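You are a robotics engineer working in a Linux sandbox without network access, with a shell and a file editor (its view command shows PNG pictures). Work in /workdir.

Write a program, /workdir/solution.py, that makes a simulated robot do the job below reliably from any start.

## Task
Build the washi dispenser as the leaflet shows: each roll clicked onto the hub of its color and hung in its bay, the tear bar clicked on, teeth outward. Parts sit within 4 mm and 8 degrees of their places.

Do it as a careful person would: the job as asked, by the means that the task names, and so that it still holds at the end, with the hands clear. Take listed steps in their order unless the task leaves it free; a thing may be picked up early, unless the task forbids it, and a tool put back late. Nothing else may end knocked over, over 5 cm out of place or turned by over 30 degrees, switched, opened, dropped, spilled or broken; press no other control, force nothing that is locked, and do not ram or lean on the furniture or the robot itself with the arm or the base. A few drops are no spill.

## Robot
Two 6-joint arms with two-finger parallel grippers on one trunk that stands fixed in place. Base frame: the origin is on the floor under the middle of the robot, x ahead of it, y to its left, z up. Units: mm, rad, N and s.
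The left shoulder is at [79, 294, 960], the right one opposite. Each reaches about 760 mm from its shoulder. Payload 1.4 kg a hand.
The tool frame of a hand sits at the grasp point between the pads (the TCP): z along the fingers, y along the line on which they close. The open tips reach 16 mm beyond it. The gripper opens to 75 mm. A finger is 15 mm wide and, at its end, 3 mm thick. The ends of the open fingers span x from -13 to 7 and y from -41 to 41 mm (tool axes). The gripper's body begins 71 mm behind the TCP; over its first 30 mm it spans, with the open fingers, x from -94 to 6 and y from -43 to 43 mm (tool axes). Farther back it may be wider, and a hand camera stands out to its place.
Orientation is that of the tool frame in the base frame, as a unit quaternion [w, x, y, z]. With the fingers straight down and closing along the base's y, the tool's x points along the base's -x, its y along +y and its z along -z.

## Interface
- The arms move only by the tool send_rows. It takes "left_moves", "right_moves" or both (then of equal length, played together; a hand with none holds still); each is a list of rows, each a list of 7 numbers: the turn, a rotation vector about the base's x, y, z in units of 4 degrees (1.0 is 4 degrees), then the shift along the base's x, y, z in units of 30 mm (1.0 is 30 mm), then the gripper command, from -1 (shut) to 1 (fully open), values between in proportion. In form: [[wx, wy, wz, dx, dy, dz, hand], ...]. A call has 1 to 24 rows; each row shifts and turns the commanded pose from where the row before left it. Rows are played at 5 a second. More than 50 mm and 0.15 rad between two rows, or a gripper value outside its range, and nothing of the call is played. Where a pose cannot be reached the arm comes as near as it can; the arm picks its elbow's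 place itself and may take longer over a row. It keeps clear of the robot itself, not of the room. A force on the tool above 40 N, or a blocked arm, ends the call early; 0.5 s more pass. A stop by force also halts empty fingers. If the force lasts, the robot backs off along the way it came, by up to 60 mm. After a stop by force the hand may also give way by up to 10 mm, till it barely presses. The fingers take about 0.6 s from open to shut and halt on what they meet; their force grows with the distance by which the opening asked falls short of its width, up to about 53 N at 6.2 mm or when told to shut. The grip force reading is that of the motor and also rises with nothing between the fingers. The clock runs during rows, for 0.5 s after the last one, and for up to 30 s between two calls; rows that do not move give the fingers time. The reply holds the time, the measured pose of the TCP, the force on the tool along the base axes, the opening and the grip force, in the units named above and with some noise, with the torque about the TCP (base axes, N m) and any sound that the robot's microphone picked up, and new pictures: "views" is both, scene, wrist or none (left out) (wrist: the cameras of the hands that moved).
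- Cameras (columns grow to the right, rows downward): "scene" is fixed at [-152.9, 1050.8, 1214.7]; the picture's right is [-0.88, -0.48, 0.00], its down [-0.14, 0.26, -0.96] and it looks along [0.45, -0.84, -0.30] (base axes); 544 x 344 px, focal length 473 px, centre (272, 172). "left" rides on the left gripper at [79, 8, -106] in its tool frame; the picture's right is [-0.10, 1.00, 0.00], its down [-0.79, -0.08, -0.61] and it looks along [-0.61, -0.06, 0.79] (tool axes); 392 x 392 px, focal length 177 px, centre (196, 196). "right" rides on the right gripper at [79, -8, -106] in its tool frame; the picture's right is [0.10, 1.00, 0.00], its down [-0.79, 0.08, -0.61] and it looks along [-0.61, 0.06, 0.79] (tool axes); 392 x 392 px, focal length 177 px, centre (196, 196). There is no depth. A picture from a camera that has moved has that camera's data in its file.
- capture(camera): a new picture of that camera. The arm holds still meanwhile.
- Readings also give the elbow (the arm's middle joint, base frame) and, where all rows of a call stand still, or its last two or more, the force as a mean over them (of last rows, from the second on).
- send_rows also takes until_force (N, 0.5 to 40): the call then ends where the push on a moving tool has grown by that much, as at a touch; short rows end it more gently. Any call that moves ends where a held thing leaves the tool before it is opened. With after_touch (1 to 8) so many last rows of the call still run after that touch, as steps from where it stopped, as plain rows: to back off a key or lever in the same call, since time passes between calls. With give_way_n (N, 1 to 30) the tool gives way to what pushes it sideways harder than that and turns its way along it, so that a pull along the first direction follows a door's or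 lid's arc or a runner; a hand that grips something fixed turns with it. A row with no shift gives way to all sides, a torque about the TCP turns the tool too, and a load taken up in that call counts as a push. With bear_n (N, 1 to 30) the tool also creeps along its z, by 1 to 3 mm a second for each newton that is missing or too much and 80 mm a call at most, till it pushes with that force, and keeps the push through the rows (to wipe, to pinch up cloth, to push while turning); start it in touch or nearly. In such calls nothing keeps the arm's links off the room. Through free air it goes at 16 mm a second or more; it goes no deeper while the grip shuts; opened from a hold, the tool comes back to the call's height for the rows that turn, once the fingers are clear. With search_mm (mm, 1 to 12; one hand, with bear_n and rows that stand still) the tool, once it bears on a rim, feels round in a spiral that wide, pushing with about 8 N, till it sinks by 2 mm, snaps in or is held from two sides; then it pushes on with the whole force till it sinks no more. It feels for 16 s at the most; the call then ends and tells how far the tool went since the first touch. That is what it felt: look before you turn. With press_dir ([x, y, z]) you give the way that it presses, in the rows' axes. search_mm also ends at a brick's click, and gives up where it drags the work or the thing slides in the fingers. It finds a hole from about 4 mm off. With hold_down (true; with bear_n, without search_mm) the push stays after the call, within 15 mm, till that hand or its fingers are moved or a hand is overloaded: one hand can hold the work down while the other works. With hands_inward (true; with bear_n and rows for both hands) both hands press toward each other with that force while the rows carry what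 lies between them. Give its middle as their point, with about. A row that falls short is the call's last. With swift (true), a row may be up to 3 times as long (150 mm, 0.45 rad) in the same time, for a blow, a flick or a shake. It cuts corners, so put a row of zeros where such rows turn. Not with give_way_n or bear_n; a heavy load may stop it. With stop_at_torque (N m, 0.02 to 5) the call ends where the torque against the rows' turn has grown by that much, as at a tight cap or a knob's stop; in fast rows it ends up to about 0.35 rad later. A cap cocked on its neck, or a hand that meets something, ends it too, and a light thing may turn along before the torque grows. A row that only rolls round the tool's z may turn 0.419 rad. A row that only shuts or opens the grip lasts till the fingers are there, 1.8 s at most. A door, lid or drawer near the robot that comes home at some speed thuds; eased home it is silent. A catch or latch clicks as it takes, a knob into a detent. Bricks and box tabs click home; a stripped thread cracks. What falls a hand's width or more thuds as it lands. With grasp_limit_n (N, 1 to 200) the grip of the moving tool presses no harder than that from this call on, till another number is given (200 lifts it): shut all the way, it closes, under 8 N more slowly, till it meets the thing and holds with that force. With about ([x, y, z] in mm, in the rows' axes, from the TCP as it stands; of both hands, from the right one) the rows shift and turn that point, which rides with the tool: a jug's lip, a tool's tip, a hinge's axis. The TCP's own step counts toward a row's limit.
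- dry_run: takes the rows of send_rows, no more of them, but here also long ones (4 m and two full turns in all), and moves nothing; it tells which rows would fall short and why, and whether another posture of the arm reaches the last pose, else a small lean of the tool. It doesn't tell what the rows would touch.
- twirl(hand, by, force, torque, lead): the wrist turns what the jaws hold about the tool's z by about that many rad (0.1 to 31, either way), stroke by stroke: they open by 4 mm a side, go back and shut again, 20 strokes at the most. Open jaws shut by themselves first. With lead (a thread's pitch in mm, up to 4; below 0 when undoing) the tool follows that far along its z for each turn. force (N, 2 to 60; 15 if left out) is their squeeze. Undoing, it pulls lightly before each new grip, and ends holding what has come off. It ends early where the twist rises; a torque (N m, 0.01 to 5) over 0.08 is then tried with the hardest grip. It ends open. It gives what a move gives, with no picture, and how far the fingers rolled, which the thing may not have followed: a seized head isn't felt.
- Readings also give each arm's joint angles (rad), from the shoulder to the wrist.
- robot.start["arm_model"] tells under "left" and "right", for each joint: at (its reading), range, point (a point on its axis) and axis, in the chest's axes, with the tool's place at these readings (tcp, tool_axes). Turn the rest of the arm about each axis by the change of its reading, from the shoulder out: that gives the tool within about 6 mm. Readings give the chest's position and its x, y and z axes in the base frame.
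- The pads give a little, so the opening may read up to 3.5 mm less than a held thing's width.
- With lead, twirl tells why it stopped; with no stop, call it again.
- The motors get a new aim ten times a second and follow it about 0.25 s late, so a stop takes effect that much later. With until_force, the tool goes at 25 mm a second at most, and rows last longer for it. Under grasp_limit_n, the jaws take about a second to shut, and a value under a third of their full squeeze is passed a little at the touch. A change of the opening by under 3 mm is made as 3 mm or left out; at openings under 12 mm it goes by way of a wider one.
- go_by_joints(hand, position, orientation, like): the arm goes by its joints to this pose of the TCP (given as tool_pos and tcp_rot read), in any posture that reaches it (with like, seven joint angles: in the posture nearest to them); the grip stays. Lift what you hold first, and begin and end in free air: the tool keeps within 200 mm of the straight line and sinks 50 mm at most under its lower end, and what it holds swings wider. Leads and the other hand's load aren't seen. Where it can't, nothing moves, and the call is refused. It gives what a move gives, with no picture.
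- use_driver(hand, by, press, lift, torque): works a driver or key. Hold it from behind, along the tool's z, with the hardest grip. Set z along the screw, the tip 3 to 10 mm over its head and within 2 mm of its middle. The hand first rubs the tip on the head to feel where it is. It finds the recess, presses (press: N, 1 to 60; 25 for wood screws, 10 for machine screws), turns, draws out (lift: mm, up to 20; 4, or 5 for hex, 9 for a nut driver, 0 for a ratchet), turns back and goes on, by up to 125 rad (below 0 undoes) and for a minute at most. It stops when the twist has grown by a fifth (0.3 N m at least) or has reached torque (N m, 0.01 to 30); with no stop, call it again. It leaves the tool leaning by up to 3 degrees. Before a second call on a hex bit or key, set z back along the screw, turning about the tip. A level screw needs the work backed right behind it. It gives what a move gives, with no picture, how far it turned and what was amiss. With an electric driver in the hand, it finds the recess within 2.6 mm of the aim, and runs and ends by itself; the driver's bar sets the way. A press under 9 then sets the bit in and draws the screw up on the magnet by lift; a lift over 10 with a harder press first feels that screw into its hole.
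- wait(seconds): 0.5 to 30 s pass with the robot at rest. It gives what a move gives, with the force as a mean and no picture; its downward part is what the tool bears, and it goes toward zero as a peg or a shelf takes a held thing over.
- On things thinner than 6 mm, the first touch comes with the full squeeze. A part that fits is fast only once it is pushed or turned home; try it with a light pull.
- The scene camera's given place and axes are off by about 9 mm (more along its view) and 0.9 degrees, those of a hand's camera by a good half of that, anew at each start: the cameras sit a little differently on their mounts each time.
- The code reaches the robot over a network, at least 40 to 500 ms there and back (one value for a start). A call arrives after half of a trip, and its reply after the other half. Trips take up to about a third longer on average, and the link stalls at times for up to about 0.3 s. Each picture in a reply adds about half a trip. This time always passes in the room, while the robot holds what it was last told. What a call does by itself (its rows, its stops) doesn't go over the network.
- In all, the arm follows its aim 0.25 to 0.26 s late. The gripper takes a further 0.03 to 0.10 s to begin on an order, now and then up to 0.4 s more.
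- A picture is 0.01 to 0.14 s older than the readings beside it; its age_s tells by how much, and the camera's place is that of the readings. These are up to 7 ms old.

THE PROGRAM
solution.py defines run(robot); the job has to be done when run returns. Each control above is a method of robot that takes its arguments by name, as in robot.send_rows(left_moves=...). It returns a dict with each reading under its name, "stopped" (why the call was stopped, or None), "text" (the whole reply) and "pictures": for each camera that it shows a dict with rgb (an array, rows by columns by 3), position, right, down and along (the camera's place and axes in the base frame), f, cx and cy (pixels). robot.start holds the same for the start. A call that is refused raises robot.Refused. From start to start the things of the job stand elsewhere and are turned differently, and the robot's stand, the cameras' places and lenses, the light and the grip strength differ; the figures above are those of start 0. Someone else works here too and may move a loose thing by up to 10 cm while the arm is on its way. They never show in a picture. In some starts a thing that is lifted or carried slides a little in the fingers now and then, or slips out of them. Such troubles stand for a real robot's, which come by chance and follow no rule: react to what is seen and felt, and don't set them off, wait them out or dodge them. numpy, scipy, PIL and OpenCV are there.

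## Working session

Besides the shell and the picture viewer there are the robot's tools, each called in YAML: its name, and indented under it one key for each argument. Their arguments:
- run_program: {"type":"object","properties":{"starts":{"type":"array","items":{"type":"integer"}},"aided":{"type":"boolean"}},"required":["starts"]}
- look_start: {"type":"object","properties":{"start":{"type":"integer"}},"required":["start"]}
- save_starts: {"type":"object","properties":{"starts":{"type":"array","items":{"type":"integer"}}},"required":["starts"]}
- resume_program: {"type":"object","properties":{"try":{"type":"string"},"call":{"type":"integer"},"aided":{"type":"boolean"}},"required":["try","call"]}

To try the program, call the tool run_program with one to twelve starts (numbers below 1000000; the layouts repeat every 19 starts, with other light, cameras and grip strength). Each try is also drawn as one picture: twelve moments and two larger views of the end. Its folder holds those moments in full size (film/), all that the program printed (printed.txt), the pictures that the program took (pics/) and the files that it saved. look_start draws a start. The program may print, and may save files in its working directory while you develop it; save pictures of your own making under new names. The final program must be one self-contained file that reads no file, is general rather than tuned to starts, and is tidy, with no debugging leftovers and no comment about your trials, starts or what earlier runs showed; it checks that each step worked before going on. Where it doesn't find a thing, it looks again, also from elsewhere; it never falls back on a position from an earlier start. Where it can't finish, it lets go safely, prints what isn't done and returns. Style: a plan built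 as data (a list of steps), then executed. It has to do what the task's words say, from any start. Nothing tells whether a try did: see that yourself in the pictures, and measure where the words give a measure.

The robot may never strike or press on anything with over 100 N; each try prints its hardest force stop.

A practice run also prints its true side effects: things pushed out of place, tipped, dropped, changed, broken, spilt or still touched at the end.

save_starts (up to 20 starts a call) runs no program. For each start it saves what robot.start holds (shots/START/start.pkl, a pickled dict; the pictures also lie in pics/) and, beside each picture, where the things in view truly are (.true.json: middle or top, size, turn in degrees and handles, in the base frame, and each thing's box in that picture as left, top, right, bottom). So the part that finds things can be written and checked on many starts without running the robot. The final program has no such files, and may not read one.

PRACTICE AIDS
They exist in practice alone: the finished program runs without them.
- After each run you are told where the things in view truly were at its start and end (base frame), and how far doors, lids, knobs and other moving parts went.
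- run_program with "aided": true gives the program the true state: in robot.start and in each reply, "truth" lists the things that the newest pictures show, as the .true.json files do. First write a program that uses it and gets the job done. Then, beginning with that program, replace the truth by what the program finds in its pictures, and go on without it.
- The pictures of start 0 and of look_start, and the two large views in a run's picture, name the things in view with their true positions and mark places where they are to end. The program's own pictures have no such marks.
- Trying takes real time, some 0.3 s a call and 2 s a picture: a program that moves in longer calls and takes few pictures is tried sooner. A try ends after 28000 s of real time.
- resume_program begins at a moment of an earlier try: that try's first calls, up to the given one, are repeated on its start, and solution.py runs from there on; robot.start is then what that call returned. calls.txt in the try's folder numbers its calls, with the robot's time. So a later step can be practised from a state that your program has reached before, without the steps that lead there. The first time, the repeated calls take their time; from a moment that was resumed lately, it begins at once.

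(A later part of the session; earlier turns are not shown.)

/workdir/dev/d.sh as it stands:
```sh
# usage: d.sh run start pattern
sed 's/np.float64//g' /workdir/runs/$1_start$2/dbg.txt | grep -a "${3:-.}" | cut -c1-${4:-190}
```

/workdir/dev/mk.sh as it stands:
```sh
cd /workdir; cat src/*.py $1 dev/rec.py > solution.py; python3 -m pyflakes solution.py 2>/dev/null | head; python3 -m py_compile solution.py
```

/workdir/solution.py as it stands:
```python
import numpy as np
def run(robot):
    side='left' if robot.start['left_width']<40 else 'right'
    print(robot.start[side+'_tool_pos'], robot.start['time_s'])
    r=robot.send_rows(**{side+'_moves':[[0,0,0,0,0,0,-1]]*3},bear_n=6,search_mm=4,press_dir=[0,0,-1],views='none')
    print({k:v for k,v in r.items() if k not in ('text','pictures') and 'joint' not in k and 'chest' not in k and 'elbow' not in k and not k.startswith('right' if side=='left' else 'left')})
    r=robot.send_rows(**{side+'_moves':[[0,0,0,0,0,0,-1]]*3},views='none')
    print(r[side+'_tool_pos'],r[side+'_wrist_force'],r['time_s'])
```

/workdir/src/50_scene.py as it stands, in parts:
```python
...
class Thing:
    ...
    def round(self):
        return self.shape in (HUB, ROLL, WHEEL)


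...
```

```bash
cd /workdir; sh dev/mk.sh dev/none.py; ls runs | tail -12; for s in 1 2 8 10 11 18; do echo == $s; sh dev/d.sh 015 $s "STEP\|TROUBLE" 130; done
```

```text
014_start10
014_start11
014_start18
014_start2
014_start8
015_start1
015_start10
015_start11
015_start18
015_start2
015_start8
016_start8
== 1
c0 STEP find the parts 0.0
c29 STEP stand the pink hub in the holder 82.8
c93 STEP click the pink roll onto its hub 196.0
c166 STEP hang the pink roll in its bay 308.6
c216 STEP stand the yellow hub in the holder 350.0
c253 STEP click the yellow roll onto its hub 446.4
c300 STEP hang the yellow roll in its bay 518.8
c338 STEP stand the green hub in the holder 557.4
c375 TROUBLE the green hub does not go in
c378 STEP stand the green hub in the holder 654.1
c401 STEP click the green roll onto its hub 688.9
c464 STEP hang the green roll in its bay 788.9
c512 STEP stand the purple hub in the holder 825.3
c552 STEP click the purple roll onto its hub 924.8
c615 STEP hang the purple roll in its bay 1028.1
c662 STEP click the tear bar on 1067.8
c669 TROUBLE the tear bar is not where it was
c672 STEP click the tear bar on 1124.8
c678 TROUBLE the tear bar is not where it was
c681 STEP click the tear bar on 1141.6
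c687 TROUBLE the tear bar is not where it was
c690 STEP click the tear bar on 1158.2
c696 TROUBLE the tear bar is not where it was
c699 STEP click the tear bar on 1174.8
c705 TROUBLE the tear bar is not where it was
c708 STEP click the tear bar on 1191.6
c714 TROUBLE the tear bar is not where it was
c717 STEP click the tear bar on 1208.3
c721 TROUBLE no hand can get at the tear bar
== 2
c0 STEP find the parts 0.0
c29 STEP stand the pink hub in the holder 84.2
c90 STEP click the pink roll onto its hub 174.7
c134 STEP hang the pink roll in its bay 249.1
c180 TROUBLE the pink roll on its hub does not go in
c183 STEP hang the pink roll in its bay 334.9
c205 TROUBLE the pink roll on its hub does not go in
c208 STEP hang the pink roll in its bay 369.7
c224 TROUBLE the pink roll on its hub does not go in
c227 STEP hang the pink roll in its bay 398.5
c233 TROUBLE the pink roll on its hub does not show between the fingers
c261 TROUBLE the pink roll on its hub does not go in
c264 STEP hang the pink roll in its bay 472.6
c281 TROUBLE the pink roll on its hub does not go in
c284 STEP hang the pink roll in its bay 502.6
c377 STEP stand the yellow hub in the holder 643.5
c418 STEP click the yellow roll onto its hub 739.1
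c457 TROUBLE the yellow roll is not where it was
c460 STEP click the yellow roll onto its hub 817.2
c508 STEP hang the yellow roll in its bay 899.6
c555 STEP stand the green hub in the holder 936.4
c592 STEP click the green roll onto its hub 1033.2
c671 STEP hang the green roll in its bay 1158.9
c724 STEP click the purple roll onto its hub 1212.4
c769 STEP hang the purple roll in its bay 1325.5
c815 STEP click the tear bar on 1360.5
c890 STEP check the dispenser 1516.9
== 8
c0 STEP find the parts 0.0
c29 STEP stand the pink hub in the holder 79.7
c63 STEP click the pink roll onto its hub 138.1
c125 STEP hang the pink roll in its bay 231.3
c158 TROUBLE the pink roll on its hub does not go in
c161 STEP hang the pink roll in its bay 299.0
c182 STEP stand the yellow hub in the holder 299.0
c215 TROUBLE the yellow hub does not go in
c218 STEP stand the yellow hub in the holder 388.8
c237 TROUBLE the yellow hub does not go in
c240 STEP stand the yellow hub in the holder 416.6
c256 TROUBLE the yellow hub does not go in
c259 STEP stand the yellow hub in the holder 450.8
c307 STEP click the yellow roll onto its hub 523.6
c362 STEP hang the yellow roll in its bay 604.5
c408 STEP stand the green hub in the holder 639.8
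c449 STEP click the green roll onto its hub 738.4
c514 STEP hang the green roll in its bay 833.2
c551 STEP stand the purple hub in the holder 866.4
c591 STEP click the purple roll onto its hub 959.0
c658 STEP hang the purple roll in its bay 1059.2
c697 TROUBLE the purple roll on its hub does not go in
c700 STEP hang the purple roll in its bay 1129.7
c724 TROUBLE the purple roll on its hub does not go in
c727 STEP hang the purple roll in its bay 1163.4
c751 TROUBLE the purple roll on its hub does not go in
c754 STEP hang the purple roll in its bay 1197.2
c813 TROUBLE the purple roll on its hub does not go in
c816 STEP hang the purple roll in its bay 1291.4
c835 TROUBLE the purple roll on its hub does not go in
c838 STEP hang the purple roll in its bay 1321.3
c932 TROUBLE the purple roll on its hub does not go in
c935 STEP hang the purple roll in its bay 1479.7
c954 TROUBLE the purple roll on its hub does not go in
== 10
c0 STEP find the parts 0.0
c28 STEP stand the pink hub in the holder 76.6
c91 STEP click the pink roll onto its hub 165.5
c150 STEP hang the pink roll in its bay 258.5
c190 TROUBLE the pink roll on its hub does not go in
c192 STEP hang the pink roll in its bay 340.6
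c214 TROUBLE the pink roll on its hub does not go in
c217 STEP hang the pink roll in its bay 372.3
c321 TROUBLE cannot find the pink roll on its hub
c323 STEP find the parts 609.2
c406 TROUBLE cannot find the pink roll on its hub
c408 STEP find the parts 815.8
c491 TROUBLE cannot find the pink roll on its hub
c493 STEP find the parts 1019.3
c576 TROUBLE cannot find the pink roll on its hub
c578 STEP find the parts 1220.7
c661 TROUBLE cannot find the pink roll on its hub
c663 STEP find the parts 1423.1
c746 TROUBLE cannot find the pink roll on its hub
c748 STEP find the parts 1625.8
c831 TROUBLE cannot find the pink roll on its hub
c833 STEP find the parts 1828.4
c916 TROUBLE cannot find the pink roll on its hub
== 11
c0 STEP find the parts 0.0
c28 STEP stand the pink hub in the holder 77.6
c82 STEP click the pink roll onto its hub 154.3
c148 STEP hang the pink roll in its bay 257.0
c184 TROUBLE the pink roll on its hub does not go in
c187 STEP hang the pink roll in its bay 326.1
c209 TROUBLE the pink roll on its hub does not go in
c212 STEP hang the pink roll in its bay 360.8
c234 TROUBLE the pink roll on its hub does not go in
c237 STEP hang the pink roll in its bay 393.2
c330 TROUBLE the pink roll on its hub does not go in
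c333 STEP hang the pink roll in its bay 572.4
c361 TROUBLE the pink roll on its hub does not go in
c363 STEP hang the pink roll in its bay 611.8
c453 STEP stand the yellow hub in the holder 771.9
c487 STEP click the yellow roll onto its hub 820.8
c526 STEP hang the yellow roll in its bay 885.0
c570 TROUBLE the yellow roll on its hub does not go in
c573 STEP hang the yellow roll in its bay 969.0
c597 STEP stand the green hub in the holder 1006.4
c630 STEP click the green roll onto its hub 1052.6
c702 STEP hang the green roll in its bay 1157.5
c743 TROUBLE the green roll on its hub does not go in
c746 STEP hang the green roll in its bay 1223.4
c775 STEP stand the purple hub in the holder 1265.0
c815 STEP click the purple roll onto its hub 1320.4
c852 STEP hang the purple roll in its bay 1381.7
c908 STEP click the tear bar on 1473.1
c980 STEP check the dispenser 1592.6
== 18
c0 STEP find the parts 0.0
c27 STEP click the pink roll onto its hub 77.8
c130 STEP hang the pink roll in its bay 242.1
c135 TROUBLE the right hand was stopped on its way: row 17 (row 17: the arm would meet the robot's body; short by 23.0 mm and 0.0 
c138 STEP hang the pink roll in its bay 266.1
c196 STEP stand the yellow hub in the holder 368.9
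c237 STEP click the yellow roll onto its hub 437.9
c275 STEP hang the yellow roll in its bay 491.6
c279 TROUBLE the right hand was stopped on its way: row 23 (row 23: the arm would meet the robot's body; short by 28.0 mm and 0.0 
c282 STEP hang the yellow roll in its bay 515.2
c289 TROUBLE the right hand was stopped on its way: row 1 (row 1: the arm would meet the robot's body; short by 20.0 mm and 0.0 ra
c292 STEP hang the yellow roll in its bay 547.4
c300 TROUBLE the right hand was stopped on its way: row 2 (row 2: the arm would meet the robot's body; short by 5.0 mm and 0.0 rad
c304 STEP hang the yellow roll in its bay 581.5
c390 STEP stand the green hub in the holder 742.7
c425 TROUBLE the green hub does not go in
c428 STEP stand the green hub in the holder 803.5
c445 STEP click the green roll onto its hub 827.9
c489 STEP hang the green roll in its bay 834.0
c537 STEP stand the purple hub in the holder 984.4
c578 STEP click the purple roll onto its hub 1048.2
c632 STEP hang the purple roll in its bay 1136.7
c646 TROUBLE the purple roll on its hub does not show between the fingers
c650 STEP hang the purple roll in its bay 1178.4
c657 TROUBLE the right hand was stopped on its way: row 21 (row 21: the arm would meet the robot's body; short by 8.0 mm and 0.035
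c660 STEP hang the purple roll in its bay 1213.9
c666 TROUBLE the right hand was stopped on its way: row 17 (row 17: the arm would meet the robot's body; short by 19.0 mm and 0.05
c670 STEP hang the purple roll in its bay 1245.2
c709 TROUBLE the right hand was stopped on its way: row 10 (row 10: the arm would meet the robot's body; short by 14.0 mm and 0.0 
c712 STEP hang the purple roll in its bay 1330.9
c755 TROUBLE the purple roll on its hub does not go in
c758 STEP hang the purple roll in its bay 1417.3
c760 TROUBLE the right hand was stopped on its way: row 14 (row 14: the arm would meet the robot's body; short by 6.0 mm and 0.0 r
c793 STEP click the tear bar on 1486.5
c834 STEP check the dispenser 1494.0
```

```bash
cd /workdir; cat dev/mock.py; cat dev/feelset.py dev/feeltest.py
```

```text
# kinematic stand-in for the robot with perfect perception: tests the planning logic only
import os; os.environ['OMP_NUM_THREADS']='1'; os.environ['OPENBLAS_NUM_THREADS']='1'
exec(open('/workdir/dev/lg.py').read())
cv2.setNumThreads(1)
import json,time,traceback,io,contextlib
OUT=[]
def dbg(*a): OUT.append('c%d '%W.calls+' '.join(map(str,a)).replace('np.float64',''))
def truth_of(s):
    tr={}
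    for f in glob.glob(f'/workdir/shots/{s}/pics/*.true.json'):
        for t in json.load(open(f))['things']: tr[t['name']]=t
    return tr
class Obj:
    def __init__(s,name,colour,shape,T): s.name,s.colour,s.shape,s.T=name,colour,shape,T; s.on=None
class World:
    class Refused(Exception): pass
    def __init__(s,layout,seed,jitter=0,moves=0,slides=0,drops=0):
        s.rng=rng=np.random.default_rng(seed); s.start=pickle.load(open(f'/workdir/shots/{layout}/start.pkl','rb')); tr=truth_of(layout)
        M=tr.get('blue work mat') or dict(yaw=-90,centre=list(rough_mat_place(s.start)))
        s.place=pose(about(Z,M['yaw']+90),list(M['centre'][:2])+[748]); s.calls=0; s.hits=[]; s.events=[]
        s.objs=[Obj('holder','wood',HOLDER,pose(p=[40,205,0]))]; todo=[]
        for name,tn,colour,shape,area in [('stand','dispenser stand','wood',STAND,((-50,80),(-60,60))),('tear bar','tear bar','red',BAR,((120,150),(-220,0)))]+[(c+' hub',c+' hub',c,HUB,((-120,100),(50,320))) for c in COLOURS]+[(c+' roll',c+' washi roll',c,ROLL,((-130,100),(-310,50))) for c in COLOURS]:
            o=Obj(name,colour,shape,None)
            if tn in tr and not jitter:
                c=np.array(tr[tn]['centre']); 
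                if shape in (STAND,BAR): c[2]=748
                o.T=inv(s.place)@pose(about(Z,tr[tn]['yaw']),c); s.objs.append(o)
                if shape is HUB: o.T[2,3]=max(o.T[2,3],14.5)
            else: todo.append((o,area))
        for o,area in todo:
            while True:
                yaw=rng.choice([-90,90])+rng.uniform(-12,12) if o.shape is BAR else rng.uniform(-180,180)
                o.T=pose(about(Z,yaw),[rng.uniform(*area[0]),rng.uniform(*area[1]),-o.shape.bounds[0,2]])
                if s.free(o,o.T,20): break
            if o.shape is HUB and rng.random()<.3: o.T=s.tilted(o.T)
            s.objs.append(o)
        s.cmd={}; s.tool={}; s.open={}; s.held={}; s.chain={}
        for side in ('left','right'):
            w,x,y,z=s.start[side+'_tcp_rot']; s.cmd[side]=s.tool[side]=pose(Rotation.from_quat([x,y,z,w]).as_matrix(),s.start[side+'_tool_pos']); s.open[side]=75.; s.held[side]=None; s.chain[side]=Chain(s.start,side)
        s.when={k:set(rng.integers(25,450,n)) for k,n in (('move',moves),('slide',slides),('drop',drops))}; s.due=[]
    def tilted(s,T):
        R=about(Z,s.rng.uniform(0,360))@about(Y,18); return pose(R,[*T[:2,3],-(HUB.corners@R.T)[:,2].min()])
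    def free(s,o,T,gap_):
        P=apply(T,o.shape.skin)
        return (np.abs(P[:,:2])<MAT).all() and all(q.shape.distance(apply(inv(q.T),P)).min()>gap_ and o.shape.distance(apply(inv(T)@q.T,q.shape.skin)).min()>gap_ for q in s.objs if q is not o and not q.on)
    def get(s,thing): return next((o for o in s.objs if o.colour==thing.colour and (o.shape is thing.shape or {o.shape,thing.shape}=={HUB,WHEEL} and thing.shape is HUB and 0)),None)
    def put(s,o,T):
        for q in s.objs:
            if q.on is o: q.T=T@inv(o.T)@q.T
        o.T=T
    def home(s,o):
        st=s.objs[[q.name for q in s.objs].index('stand')]
        return st,st.T@(pose(p=RAIL) if o.shape is BAR else pose(about(Y,90),AXLE+X*BAY_PITCH*(COLOURS.index(o.colour)-1.5)))
    def support(s,o,T):
        "lowest z of the origin, and what it rests on"
        H=s.objs[0]
        if o.shape in (HUB,WHEEL) and T[2,2]>.98 and any(norm((H.T@k)[:2,3]-T[:2,3])<1.5 for k in SEATS): return SEAT,H
        if o.shape is ROLL:
            for q in s.objs:
                if q.shape is HUB and norm(q.T[:2,3]-T[:2,3])<2 and abs(T[2,2])>.99: return q.T[2,3],q
        if o.shape in (BAR,WHEEL):
            st,Hm=s.home(o)
            if norm(Hm[:2,3]-T[:2,3])<2.5 and abs(Hm[:3,2]@T[:3,2])>.99: return Hm[2,3],st
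        return T[2,3]-apply(T,o.shape.corners)[:,2].min(),None
    def rest(s,o):
        z,on=s.support(o,o.T); T=o.T.copy()
        if T[2,3]-z>13: s.hits.append(f'c{s.calls} {o.name} let go {T[2,3]-z:.0f} high')
        T[2,3]=z
        if on is None and T[2,2]>.9: T=pose(about(Z,heading(T[:3,0])),[*T[:2,3],-o.shape.bounds[0,2]])
        if on and on.shape is STAND: T[:3,3]=s.home(o)[1][:3,3]; o.on=on
        s.put(o,T)
    def close(s,side,T):
        for o in s.objs:
            P=apply(inv(T)@o.T,o.shape.skin); m=None
            G=box(np.arange(-16,6,2.),np.arange(-s.open[side]/2,s.open[side]/2+.1,.5),np.arange(-6,16.1,.7)); G=G[G[:,0]>-7-(16-G[:,2])*.9]
            inside=G[o.shape.distance(apply(inv(o.T)@T,G))<0]
            if len(inside) and o.shape is not HOLDER:
                hold=inv(T)@o.T
                if o.shape is BAR:
                    a=np.arcsin(np.clip(hold[1,0],-1,1)); up=hold[:3,2]; c=inside.mean(0)
                    R=min((turn(up*k*a) for k in (1,-1)),key=lambda R:abs((R@hold[:3,0])[1])); hold=pose(R,c-R@c)@hold
                    inside=G[o.shape.distance(apply(inv(hold),G))<0]
                hold[1,3]-=(inside[:,1].max()+inside[:,1].min())/2
                other='left' if side=='right' else 'right'
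                s.held[side]=(o,hold); s.open[side]=max(np.ptp(inside[:,1])-.7,6.1); o.on=None; return
        s.open[side]=0.
    def event(s,side):
        for k in s.when:
            if s.calls in s.when[k]: s.due.append(k)
        h=s.held[side]; rng=s.rng
        for k in list(s.due):
            if k=='move' and s.tool[side][2,3]>748+70:
                c=[o for o in s.objs[1:] if not o.on and not any(v and v[0] is o for v in s.held.values()) and o.T[2,3]<17]
                if not c: continue
                o=min(c,key=lambda o:norm(apply(s.place,o.T[:3,3])-s.tool[side][:3,3])*rng.uniform(.5,2))
                for _ in range(50):
                    a=rng.uniform(0,7); T=nudged(o.T,np.r_[np.array([np.cos(a),np.sin(a),0])*rng.uniform(40,100),0,0,rng.uniform(-.3,.3)])
                    if s.free(o,T,15) and all(hand(75).distance(apply(inv(t)@s.place@T,o.shape.skin)).min()>24 for t in s.tool.values()): s.put(o,T); s.events.append(f'c{s.calls} move {o.name}'); dbg('EVENT',s.events[-1]); break
                s.due.remove(k)
            elif k!='move' and h and sum(bool(v) for v in s.held.values())==1 and apply(h[0].T,h[0].shape.corners)[:,2].min()>12 and s.support(h[0],h[0].T)[1] is None:
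                o=h[0]; s.due.remove(k); s.events.append(f'c{s.calls} {k} {o.name}')
                if k=='slide':
                    d=-s.tool[side][2,:3]*[1,0,1]*rng.uniform(2,5); s.held[side]=(o,nudged(h[1],np.r_[d,0,rng.uniform(-.12,.12)*(o.shape is not STAND),0]))
                else:
                    for n in range(500):
                        R=about(Z,heading(o.T[:3,0])+rng.normal()*10); how=''
                        if o.shape in (HUB,WHEEL,ROLL): t=rng.choice({HUB:[0,18,18,75,155],WHEEL:[0,15,90,165],ROLL:[0,0,90]}[o.shape]); R=about(Z,rng.uniform(0,360))@about(Y,t); how=t
                        T=pose(R,[*(o.T[:2,3]+rng.normal(size=2)*(15+n/3)),-(o.shape.corners@R.T)[:,2].min()])
                        if s.free(o,T,2): break
                    s.put(o,T); s.held[side]=None; s.open[side]=0.; s.events[-1]+=f' {how}'; dbg('EVENT',s.events[-1]); return 'the held thing left the tool'
                dbg('EVENT',s.events[-1])
    def send_rows(s,views=None,until_force=None,**kw):
        (key,rows),=kw.items(); side=key.split('_')[0]; other='left' if side=='right' else 'right'; s.calls+=1; reply={'stopped':None,'time_s':s.calls}
        assert 1<=len(rows)<=24
        for r in rows:
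            d=np.r_[np.array(r[3:6])*30,np.radians(np.array(r[:3])*4)]; assert norm(d[:3])<=50 and norm(d[3:])<=.15
            C=nudged(s.cmd[side],d); want=(r[6]+1)*37.5
            q,room=s.chain[side].inverse(C[None]); lim=np.minimum(q-s.chain[side].limits[:,0],s.chain[side].limits[:,1]-q).min()
            if lim<-.02 or room[0]<-.2: reply[side+' hand out of reach']='%.2f %.2f'%(lim,room[0]); s.hits.append(f'c{s.calls} reach'); s.cmd[side]=s.tool[side]; break
            s.cmd[side]=C; T=inv(s.place)@C; h=s.held[side]; on=None
            if h and want>s.open[side]+1:
                s.held[side]=None
                if not (s.held[other] and s.held[other][0] is h[0]): s.rest(h[0])
                h=None
            if not h:
                if want==0 and s.open[side]>0: s.close(side,T); h=s.held[side]
                else: s.open[side]=want
            if h:
                o=h[0]; z,on=s.support(o,T@h[1]); deep=z-(T@h[1])[2,3]; T=raised(T,max(0,deep)); s.put(o,T@h[1])
                if deep>7 and on and o.shape is ROLL: s.objs.remove(o); on.shape=WHEEL; s.held[side]=h=(on,inv(T)@on.T); reply['heard']='snap'; on=s.objs[0]
                if deep>7 and on and o.shape is BAR and not getattr(s,'clicked',0): s.clicked=1; reply['heard']='snap'
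            s.tool[side]=s.place@T
            for pts,mine in [(apply(T,hand(round(s.open[side])).skin),0)]+([(apply(h[0].T,h[0].shape.skin),1)] if h else []):
                if not mine and pts[:,2].min()<-2: s.hits.append(f'c{s.calls} table')
                for o in s.objs:
                    if h and (o is h[0] or mine and o.shape is HOLDER and h[0].shape in (HUB,WHEEL) and h[0].T[2,3]>13 or o.on is h[0] or mine and (o is on or o.on and on is o.on) or o is on and on.shape is HUB) or norm(o.T[:3,3]-T[:3,3])>260: continue
                    dd=o.shape.distance(apply(inv(o.T),pts)).min()
                    if dd<-2: s.hits.append(f'c{s.calls} {"load" if mine else "hand"}-{o.name} {dd:.0f}')
                if not mine and hand(round(s.open[other])).distance(apply(inv(s.tool[other])@s.place,pts)).min()<-1: s.hits.append(f'c{s.calls} hands')
        else: reply['stopped']=s.event(side)
        for a in s.tool:
            x,y,z,w=Rotation.from_matrix(s.tool[a][:3,:3]).as_quat(); reply.update({a+'_tcp_rot':[w,x,y,z],a+'_tool_pos':s.tool[a][:3,3],a+'_width':s.open[a],a+'_wrist_force':[0,0,0],a+'_grip_force':0})
        if reply['stopped']: s.cmd[side]=s.tool[side]
        return reply
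    def done(s):
        return all(o.on and o.on.shape is STAND and norm(s.home(o)[1][:3,3]-o.T[:3,3])<3 for o in s.objs[1:] if o.shape is not STAND) and len(s.objs)==7 and getattr(s,'clicked',0) and not any(s.held.values())
BLANK=dict(rgb=np.zeros((4,4,3),np.uint8),f=177,cx=196,cy=196)
def look(arm,data=None):
    W.calls+=1; pic=Picture(BLANK,arm.tool@arm.mount,arm); pic.size=np.array([392,392]); pic.located=True; pic.world=pic.T; return pic
Arm.look=look
def seen(sg,like=None):
    o=W.get(sg.thing)
    for pic in sg.pics if o else ():
        T=pic.T@inv(pic.world)@o.T; uv=pic.project(T[:3,3])
        if pic.inside(uv,-20) and uv[1]<270 and 0<(T[:3,3]-pic.eye)@pic.T[:3,2]<450:
            if sg.thing.round:
                if like is None: like=with_axis(T[:3,2],T[:3,3]) if T[2,2]<.9999 else pose()
                if o.shape is ROLL and like[:3,2]@T[:3,2]<0: T=T@FLIP
                a=np.cross(like[:3,2],T[:3,2]); T=pose(turn(unit(a)*np.arctan2(norm(a),like[:3,2]@T[:3,2]))@like[:3,:3],T[:3,3])
            if T[2,2]>.9999 and np.allclose(pic.T,pic.world): T=pose(about(Z,heading(T[:3,0])),T[:3,3])
            return T
def refine(sg,T,doubt,*a,**k):
    S=seen(sg,T); return (S,.8) if S is not None and alike(sg.thing,S,T,6,12) else (T,0.)
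def search(sg):
    S=seen(sg); return (S,.8) if S is not None else (None,0.)
def overlap(sg,T):
    o=W.get(sg.thing); return .9 if o and norm(o.T[:3,3]-T[:3,3])<10 else 0.
Sight.refine,Sight.search,Sight.overlap=refine,search,overlap
def find_mount(pics,nominal): return nominal,1
_rough=rough_mat_place; _bi=Bench.__init__
def binit(b,robot):
    global B; _bi(b,robot); B=b
    for a in b.arms: a.mat_place=W.place
Bench.__init__=binit
def trial(layout,seed=0,**kw):
    global W; del OUT[:]; W=World(layout,seed,**kw); t=time.time(); err=''
    with contextlib.redirect_stdout(io.StringIO()):
        try: run(W)
        except Exception: err=traceback.format_exc(); OUT.append(err); err=err[-400:]
    open(f'/workdir/tmp/mock/{layout}_{seed}.txt','w').write('\n'.join(OUT))
    tr=Counter(l.split('TROUBLE ')[1] for l in OUT if 'TROUBLE' in l); hits=list({h.split(' ',1)[1].rsplit(' -',1)[0]:h for h in W.hits}.values())
    return ' '.join(map(str,[layout,seed,'OK' if W.done() else 'FAIL',W.calls,'%ds'%(time.time()-t),'st%d'%sum('stand to' in l for l in OUT),*[x for x in (W.events,dict(tr),hits[:4],err) if x]]))
if __name__=='__main__':
    os.makedirs('/workdir/tmp/mock',exist_ok=True)
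    jobs=eval(sys.argv[1]); kw=eval('dict(%s)'%(sys.argv[2] if len(sys.argv)>2 else ''))
    def one(j): return trial(j%19,j,**kw)
    import multiprocessing as mp
    with mp.Pool(2) as pool:
        for r in pool.imap(one,jobs): print(r,flush=True)
exec(open('/workdir/dev/lg.py').read())
import re
S=[]
for d in sorted(glob.glob('/workdir/runs/01[235]_start*')):
    run_,s=int(d.split('/')[-1][:3]),d.split('start')[-1]
    log,P=load(run_,s); F=[]; i=-1
    for n,kw,r in log:
        if n=='note:pic': i+=1
        if n=='note:feel': F.append((i,kw))
    k=0; first=True; g=0
    for l in open(d+'/dbg.txt',errors='ignore'):
        if ' closed ' in l: first=True; g+=1
        if ' feel ' in l:
            i,kw=F[k]; k+=1; v=np.array(list(map(float,re.findall(r'\[(.*?)\]',l)[1].split())))*spread(1,1)
            if first: H0=nudged(kw['hold'],-v); first=False
            if kw['shape']=='stand': continue
            p=P[i]; S.append(dict(id=f'{run_}/{s}/c{p["call"]}',g=(run_,s,g),name=kw['shape'],H0=H0,p={k_:p[k_] for k_ in ('data','T','located','width','mount','side','things')}))
pickle.dump(S,open('/workdir/tmp/feelset.pkl','wb')); print(len(S),Counter((x['name'].split(' ',1)[1],abs(x['H0'][1,2])>.9) for x in S))
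import os; os.environ['OMP_NUM_THREADS']='1'; os.environ['OPENBLAS_NUM_THREADS']='1'
exec(open('/workdir/dev/lg.py').read())
cv2.setNumThreads(1)
S=pickle.load(open('/workdir/tmp/feelset.pkl','rb'))
def kind(x): return ('wheelF' if abs(x['H0'][1,2])>.9 else 'wheel') if 'on its' in x['name'] else x['name'].split()[1]
def shape_of(n): return WHEEL if 'on its' in n else {'hub':HUB,'roll':ROLL,'bar':BAR,'stand':STAND,'holder':HOLDER}[n.split()[-1]]
def sight_of(x):
    pic=mk(x['p']); th=Thing(x['name'],x['name'].split()[0].replace('tear','red'),shape_of(x['name']))
    others=[(shape_of(n),inv(pic.tool)@T) for n,T in x['p']['things'] if T is not None and n!=x['name'] and norm(T[:3,3]-pic.tool[:3,3])>5]
    return Sight(th,[pic.placed(pic.mount)],others)
def one(x):
    sg=sight_of(x); H=x['H0']; T,q=sg.refine(H,IN_THE_PADS)
    tries=[sg.refine(nudged(H,np.array([a,0,z,0,0,0])),4*IN_THE_PADS) for a,z in ((0,0),(-5,6),(5,-5),(-7,11),(0,5),(-5,0))]
    B,qb=max(tries,key=lambda f:f[1]); return gap(T,H)[:3],q,gap(B,H)[:3],qb
if __name__=='__main__':
    import multiprocessing as mp
    kinds=sys.argv[1].split(','); sub=[]
    for k in kinds: L=[x for x in S if kind(x)==k]; sub+=L[::max(1,len(L)//(130 if k=='wheelF' else 45))]
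    with mp.Pool(2) as pool: R=pool.map(one,sub)
    for k in kinds:
        r=[(x['id'],)+y for x,y in zip(sub,R) if kind(x)==k]; A=np.array([y[1] for y in r]); Bm=np.array([y[3] for y in r]); q=np.array([y[2] for y in r]); dq=np.array([y[4]-y[2] for y in r])
        far=norm(Bm,axis=1)>3
        print(k,len(r),'local mean',A.mean(0),'sd',A.std(0),'| global med',np.median(Bm,0),'far',far.sum(),'dq',np.sort(dq[far])[::-1][:8],'| q',np.percentile(q,[0,10,50]))
        if len(sys.argv)>2: print([ (y[0],np.round(y[3]).tolist()) for y,f,d in zip(r,far,dq) if f and d>.03][:12])
```

```bash
cd /workdir; sh dev/d.sh 015 11 . 200 | awk '/c148 STEP/,/c240 /' | grep -v "travel\|ready\|review\|search" | head -90
```

```text
c148 STEP hang the pink roll in its bay 257.0
c148 choose tear bar -6.25 ('left', 5.4, 17.2, 34.2, array([-0.69,  0.  , -0.72]), array([33.36, -1.6 , 16.98]))
c148 stand room 0.3648450935313175 []
c148 rest pink roll on its hub -50 False
c148 pass 5 300 -3.47 [ -9.87 -66.22  56.57] axis [-0.57  0.38  0.73] giver [ 0.57 -0.53 -0.63] taker [ 0.18  0.92 -0.34]
c151 feel pink roll on its hub [-1.32 -0.02 11.72] [-0.39 -0.01  0.7   0.02 -0.03 -0.  ] 0.77 42.9
c154 offered True [-1.17  0.51  0.26  1.35 -0.45  1.29] 0.71
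c158 offered True [-1.17  0.75 -0.11  1.38 -0.7   1.45] 0.64
c162 closed 18.2 19 50.7 [1.33 0.37 0.78]
c167 feel pink roll on its hub [-1.7   0.14 25.52] [-0.86  0.14 -0.21  0.17 -0.    0.13] 0.63 18.2
c167 goal pink roll on its hub -2.76 [-46.5  10.   50. ] tool z [-0.    0.26 -0.96]
c170 feel pink roll on its hub [-1.6   0.1  25.14] [ 0.11 -0.03 -0.37  0.7  -0.02 -0.87] 0.67 18.2
c170 confirm stand [-46.73   8.42  -0.01] moved [ 0.08 -0.19 -0.   -0.    0.   -0.04] 0.88
c170 above True [ 0.97 -1.22  6.48  0.3  -0.87  0.09]
c175 feel pink roll on its hub [-1.58  0.14 24.97] [ 0.02  0.04 -0.17 -0.15  0.    0.22] 0.67 18.2
c175 confirm stand [-46.71   8.43  -0.01] moved [ 0.03  0.02 -0.   -0.   -0.   -0.  ] 0.88
c175 above True [ 0.56  0.53 -0.56  0.19  0.18 -0.38]
c176 lower 30 [ 0.67 -0.29 30.83  0.06  0.17 -0.42] [-1.9 -1.8 -0.8]
c177 lower 25 [ 0.42 -0.63 24.96 -0.03  0.24 -0.33] [ 2.5  3.7 -0.2]
c178 lower 20 [ 0.71  0.72 21.91 -0.02  0.07 -0.26] [2.  2.8 0.3]
c179 lower 15 [ 0.33  0.87 17.91 -0.02  0.07 -0.26] [6.5 5.6 4.9]
c180 lower 10 [ 0.51  0.16 16.58  0.14 -0.09 -0.29] [-4.3 -3.2  5.9]
c181 wriggle 1.5 [ 0.62  0.29 16.51  0.22  0.17 -0.42] [-3.7 -2.6  6.2]
c182 wriggle 2.5 [ 0.5   0.28 16.49  0.38  0.18 -0.43] [3.3 1.6 9. ]
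c183 wriggle 3.5 [ 0.39  0.37 16.57  0.45  0.1  -0.44] [-4.4 -3.1  5.1]
c184 TROUBLE the pink roll on its hub does not go in
c187 STEP hang the pink roll in its bay 326.1
c187 choose tear bar -6.25 ('left', 5.4, 17.2, 34.2, array([-0.69,  0.  , -0.72]), array([33.36, -1.6 , 16.98]))
c187 stand room 0.3657602059730329 []
c187 goal pink roll on its hub -3.25 [-46.5  10.   50. ] tool z [-0.01  0.26 -0.96]
c189 feel pink roll on its hub [-1.81  0.09 25.21] [-0.23 -0.06  0.23  0.16 -0.02 -0.09] 0.67 18.2
c189 confirm stand [-46.68   8.57  -0.01] moved [ 0.03  0.13 -0.   -0.    0.    0.09] 0.89
c189 above True [ 2.83 -0.45  8.    0.37 -0.47 -0.32]
c195 feel pink roll on its hub [-1.52  0.1  25.27] [ 0.29  0.01  0.06 -0.14  0.04 -0.18] 0.66 18.2
c195 confirm stand [-46.62   8.58  -0.01] moved [ 0.06  0.01 -0.   -0.    0.    0.03] 0.87
c195 above True [ 1.39  1.32  1.16  0.45 -0.01 -0.01]
c201 lower 30 [-0.12 -0.48 29.2  -0.32 -0.09 -0.24] [ 4.4  4.6 -0.4]
c202 lower 25 [ 0.25 -0.23 26.24 -0.08 -0.16 -0.25] [-6.3 -6.3 -0.6]
c203 lower 20 [-0.71 -0.74 19.59 -0.32 -0.09 -0.24] [-0.9 -1.  -1.6]
c204 lower 15 [-0.26 -0.08 18.1  -0.08 -0.33 -0.27] [4.7 3.4 3.8]
c205 lower 10 [-0.57  0.17 16.97 -0.01 -0.41 -0.28] [5.8 3.9 8.5]
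c206 wriggle 1.5 [-0.19 -0.22 16.65  0.08 -0.46 -0.53] [0.6 0.1 8.3]
c207 wriggle 2.5 [ 0.23 -0.58 16.68 -0.01 -0.38 -0.44] [2.3 1.6 8.7]
c208 wriggle 3.5 [-0.28  0.29 16.57  0.08 -0.3  -0.52] [ 0.  -1.6  7.2]
c209 TROUBLE the pink roll on its hub does not go in
c212 STEP hang the pink roll in its bay 360.8
c212 choose tear bar -6.25 ('left', 5.4, 17.2, 34.2, array([-0.69,  0.  , -0.72]), array([33.36, -1.6 , 16.98]))
c212 stand room 0.3623672527809136 []
c212 goal pink roll on its hub -3.27 [-46.5  10.   50. ] tool z [-0.01  0.26 -0.96]
c214 feel pink roll on its hub [-1.62  0.12 25.34] [-0.1   0.02  0.07  0.06 -0.01 -0.03] 0.68 18.2
c214 confirm stand [-46.52   8.69  -0.01] moved [ 0.1   0.11 -0.   -0.    0.    0.03] 0.87
c214 above True [-0.07 -0.28  6.37  0.   -0.04 -0.23]
c220 feel pink roll on its hub [-1.63  0.18 25.09] [-0.01  0.06 -0.25 -0.26  0.01  0.31] 0.67 18.2
c220 confirm stand [-46.55   8.72  -0.01] moved [-0.03  0.03 -0.   -0.    0.   -0.03] 0.87
c220 above True [ 0.79 -0.34 -2.05  0.14  0.53 -0.13]
c226 lower 30 [-0.44 -0.17 30.65 -0.02  0.05 -0.24] [-1.6 -1.8 -0.3]
c227 lower 25 [-0.05  0.45 25.21  0.05 -0.03 -0.17] [1.7 2.7 0.2]
c228 lower 20 [-0.13  0.09 19.64 -0.02  0.05 -0.24] [ 8.8  6.1 -0.3]
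c229 lower 15 [ 0.44  0.66 17.47  0.14 -0.1  -0.26] [4.6 2.7 5.5]
c230 lower 10 [-0.17  0.4  16.25  0.21 -0.18 -0.27] [ 2.9  2.2 10.1]
c231 wriggle 1.5 [ 0.12  0.01 16.33  0.3  -0.26 -0.28] [2.9 2.2 8.9]
c232 wriggle 2.5 [ 0.14  0.13 16.28  0.05 -0.17 -0.43] [1.4 0.8 8. ]
c233 wriggle 3.5 [-0.19  0.39 16.23  0.39 -0.17 -0.36] [3.7 1.8 7.9]
c234 TROUBLE the pink roll on its hub does not go in
c237 STEP hang the pink roll in its bay 393.2
c237 rest pink roll on its hub -50 False
c237 pass 36 1440 -0.95 [ -54.71 -108.46   56.25] axis [0.29 0.46 0.84] giver [-0.    0.88 -0.47] taker [-0.24 -0.61 -0.76]
c240 feel pink roll on its hub [-1.77  0.12 25.33] [-0.14 -0.06  0.23 -0.22  0.01  0.13] 0.68 18.2
```

```bash
cd /workdir; cat dev/lg.py; cat dev/mont.py; cat runs/015_start11/printed.txt | tail -5; ls runs/015_start11
```

```text
import pickle,sys,glob
sys.path.insert(0,'/workdir/dev')
from mont import mont
for _f in sorted(glob.glob('/workdir/src/*.py')): exec(compile(open(_f).read(),_f,'exec'))
def dbg(*a): print(*a)
def note(*a,**k): pass
np.set_printoptions(precision=2,suppress=True,linewidth=200)
def load(run,start='*'):
    d=glob.glob(f'/workdir/runs/{run:03d}_start{start}')[0]
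    log=pickle.load(open(d+'/log.pkl','rb')); P=[]; data=None; ncall=0; tr=None
    for n,kw,r in log:
        if n=='start': st=r
        elif not n.startswith('note'): ncall+=1
        if r.get('pictures'): data=r['pictures']; tr=r.get('truth')
        if n=='note:pic':
            d_=data[kw['side']] if kw['side'] in data else st['pictures'][kw['side']]
            P.append(dict(kw,data=d_,call=ncall,truth=tr))
    return log,P
def mk(p):
    pic=Picture(p['data'],p['T']); pic.located=p['located']; pic.width=p['width']; pic.mount=p['mount']; pic.side=p['side']; pic.held=pic.hold=None; return pic
def sheet(P,idx,out='/workdir/tmp/a.png',cols=5,scale=0.8,rows=(0,280)):
    mont([P[i]['data']['rgb'][rows[0]:rows[1],:,::-1] for i in idx],out,cols,scale,[f"{i} c{P[i]['call']} {P[i]['side'][0]} {'' if P[i]['located'] else 'NOLOC'}" for i in idx])

def truth_world(log,tr=None):
    allt=[t for n,kw,r in log for t in (r.get('truth') or [])]
    M=[t for t in allt if t['name']=='blue work mat'][0]; H=[t for t in allt if t['name']=='hub holder']
    yaw=M['yaw']+90
    if H: yaw=heading(np.array(H[0]['centre'])-M['centre'])-heading([40,205])
    Mi=inv(pose(about(Z,yaw),M['centre'][:2]+[748]))
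    return {t['name']:(apply(Mi,t['centre']),t.get('yaw',0)-yaw,t.get('tilt',0)) for t in (tr or allt)}
def relocate(P):
    out=[]
    for p in P:
        pic=mk(p)
        if not pic.located: MatFinder(pic).locate(spread(8,2))
        out.append(pic)
    return out
def overlay(pic,items,z=None,size=400,pad=8):
    uvs=[pic.project(apply(T,sh.outline(apply(inv(T),pic.eye))[:,:3])) for sh,T in items]; uv=np.vstack(uvs); uv=uv[pic.inside(uv,0)]
    if len(uv)==0: return np.zeros((10,10,3),np.uint8)
    x0,y0=(uv.min(0)-pad).clip(0).astype(int); x1,y1=(uv.max(0)+pad).astype(int); im=(255*(pic.rgb[y0:y1,x0:x1,::-1]/255.)**0.75).astype(np.uint8)
    z=z or size/max(im.shape[:2]); im=cv2.resize(im,None,fx=z,fy=z,interpolation=cv2.INTER_CUBIC)
    for u,v in uv: cv2.circle(im,(int(((u-x0+.5)*z-.5)*16),int(((v-y0+.5)*z-.5)*16)),14,(255,255,0),-1,cv2.LINE_AA,4)
    return im
import inspect
def tune(make,free,sets,reaches=(2,1.5,1,1,1,1),**par):
    """sets: list of (pics, T, doubt, others). Joint fit of shape parameters and poses."""
    par={**{k:v.default for k,v in inspect.signature(make).parameters.items()},**par}; Ts=[s[1] for s in sets]; nf=len(free)
    for reach in reaches:
        sh=make(**par); alt=[make(**{**par,k:par[k]+1e-4}) for k in free]; A=[];B=[];S=[]
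        for i,(pics,_,doubt,others) in enumerate(sets):
            T=Ts[i]
            for pic in pics:
                eye=apply(inv(T),pic.eye); E=Sight(Thing('','',sh),pics,others).outline(pic,T)
                def raw(s):
                    h=s.hides; s.hides=lambda P,e:np.zeros(len(P),bool); o=s.outline(eye); del s.hides; return o
                full=raw(sh); key={tuple(r):j for j,r in enumerate(full)}
                W=apply(T,E[:,:3]); E=E[pic.inside(pic.project(W),4)&((W-pic.eye)@pic.T[:3,2]>15)]
                if not len(E): continue
                idx=[key[tuple(r)] for r in E]; rows=edge_rows(pic,E,T,reach); J=np.zeros((len(E),nf+6*len(sets))); J[:,nf+6*i:nf+6*i+6]=rows[:,:6]
                for k,a in enumerate(alt):
                    r=raw(a)
                    if len(r)==len(full): J[:,k]=(((r[idx,:3]-E[:,:3])/1e-4@T[:3,:3].T)*rows[:,:3]).sum(1)
                    else: print('count changed',free[k])
                A.append(J);B.append(rows[:,6]);S.append(rows[:,7])
        A=np.vstack(A);B=np.concatenate(B);S=np.concatenate(S); pr=np.diag(np.concatenate([np.full(nf,2.)]+[s[2] for s in sets])**-2.); x=np.zeros(A.shape[1])
        for sc in (reach,reach/2,reach/3,reach/3):
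            w=10*S/(1+((B-A@x)/sc)**2)**2; x=np.linalg.solve(A.T@(A*w[:,None])+pr,A.T@(w*B))
        for k,n in enumerate(free): par[n]+=x[k]
        Ts=[nudged(T,x[nf+6*i:nf+6*i+6]) for i,T in enumerate(Ts)]
    print(make.__name__,{k:round(float(par[k]),2) for k in free},'support %.2f'%np.mean(S/(1+((B-A@x)/.6)**2)))
    return make(**par),Ts
def bench_at(log,P,i):
    class R: start=log[0][2]
    b=Bench(R)
    for a in b.arms:
        p=[p for p in P[:i+1] if p['side']==a.side][-1]; a.model=p['model']; a.reading=p['reading']
    T=dict(P[i]['things'])
    for t in b.things: t.T=T.get(t.name)
    return b
import sys,cv2,numpy as np,glob
def mont(ims,out,cols=4,scale=1,labels=None):
    L=[]
    for i,im in enumerate(ims):
        im=cv2.resize(im,None,fx=scale,fy=scale,interpolation=cv2.INTER_CUBIC) if scale!=1 else im.copy()
        if labels: cv2.putText(im,str(labels[i]),(4,16),0,0.5,(0,255,255),1)
        L.append(im)
    h=max(i.shape[0] for i in L); w=max(i.shape[1] for i in L)
    L=[np.pad(i,((0,h-i.shape[0]),(0,w-i.shape[1]),(0,0))) for i in L]
    while len(L)%cols: L.append(np.zeros_like(L[0]))
    cv2.imwrite(out,np.vstack([np.hstack(L[i:i+cols]) for i in range(0,len(L),cols)]))
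if __name__=='__main__':
    out,cols,scale=sys.argv[1],int(sys.argv[2]),float(sys.argv[3]); fs=sys.argv[4:]
    mont([cv2.imread(f) for f in fs],out,cols,scale,[f.split('/')[-1] for f in fs])
Trouble: the pink roll on its hub does not go in
Trouble: the pink roll on its hub does not go in
Trouble: the yellow roll on its hub does not go in
Trouble: the green roll on its hub does not go in
The dispenser is built.
calls.txt
dbg.txt
film
film.png
log.pkl
pics
printed.txt
solution.py
```

```bash
cd /workdir; cat > dev/slides.py <<'E'
import sys,re,glob,numpy as np
for d in sorted(glob.glob('/workdir/runs/%s_start*'%sys.argv[1])):
    for l in open(d+'/dbg.txt',errors='ignore'):
        if ' feel ' in l:
            a=re.findall(r'\[(.*?)\]',l); v=np.array(list(map(float,a[1].split())))
            if np.linalg.norm(v[:3])>2.5 or abs(v[4])>4: print(d[-11:],l.split('[')[0][:28],np.round(list(map(float,a[0].split())),1),np.round(v[[0,2,4]],1),l.split(']')[-1].strip())
E
python3 dev/slides.py "01[235]"
```

```text
/012_start5 c110 feel pink roll on its h [-3.4 -0.2 27.5] [-2.6  1.5 17.2] 0.65 18.5
/012_start5 c113 feel pink roll on its h [-1.9 -0.1 24. ] [ 1.5 -3.5 -0.3] 0.7 18.2
/012_start5 c130 feel pink roll on its h [-2.4  0.1 26. ] [-0.2  5.5 16.8] 0.72 17.9
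/012_start5 c254 feel yellow roll on its [-4.6 -0.5 26.3] [ -3.6   0.5 -17.2] 0.77 18.2
/012_start5 c532 feel purple roll on its [-4.5  0.  27.8] [ -4.    1.9 -17.2] 0.71 17.9
/013_start0 c381 feel stand  [19.3 30.3 57.4] [ 1.3  3.5 -0. ] 0.8 9.6
/013_start0 c643 feel tear bar  [-20.   -1.8  35.8] [-4.5  1.8 -0.1] 0.82 16.6
/013_start1 c347 feel green hub  [-4.2  0.1 14.2] [ -3.4   1.8 -12.6] 0.6 27.1
/015_start1 c635 feel purple roll on its [-1.5 -0.5 22.6] [-0.7 -2.9  0. ] 0.55 18.2
015_start10 c42 feel stand  [16.4 -0.4 64.6] [ 8.5  8.8 -0.6] 0.81 9.6
015_start10 c153 feel pink roll on its h [-1.3  0.  11.9] [ 0.2  0.4 -5.2] 0.71 41.6
015_start10 c171 feel pink roll on its h [-5.5  0.4 34.5] [-4.8  8.6  0. ] 0.68 17.8
015_start18 c75 feel pink roll  [-1.5 -0.  17.3] [ 0.1  5.6 -1.3] 0.65 41.6
015_start18 c160 feel pink roll on its h [-2.5 -0.2 30. ] [-1.2  3.9 -0. ] 0.6 17.8
015_start18 c608 feel purple roll  [-3.1 -0.1 12.9] [ 0.1  0.6 -4.2] 0.56 41.9
/015_start2 c157 feel pink roll on its h [-6.2  1.4 30.2] [-5.   4.5  0. ] 0.62 17.9
/015_start2 c335 feel pink roll on its h [-2.  -0.  18.3] [-2.3  5.6 -3.8] 0.56 41.6
/015_start2 c646 feel green roll  [ 1.3  0.2 14.1] [1.3 2.4 2.4] 0.48 41.6
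/015_start2 c674 feel green roll on its  [-0.9 -0.2 17. ] [-1.6  2.1 -1.2] 0.51 41.6
/015_start2 c833 feel tear bar  [ 36.8  -1.  -10. ] [-7.4  6.7  0.5] 0.79 16.3
/015_start8 c788 feel purple roll on its [-0.7 -0.1 16.5] [-1.8  3.9  0. ] 0.85 42.9
```

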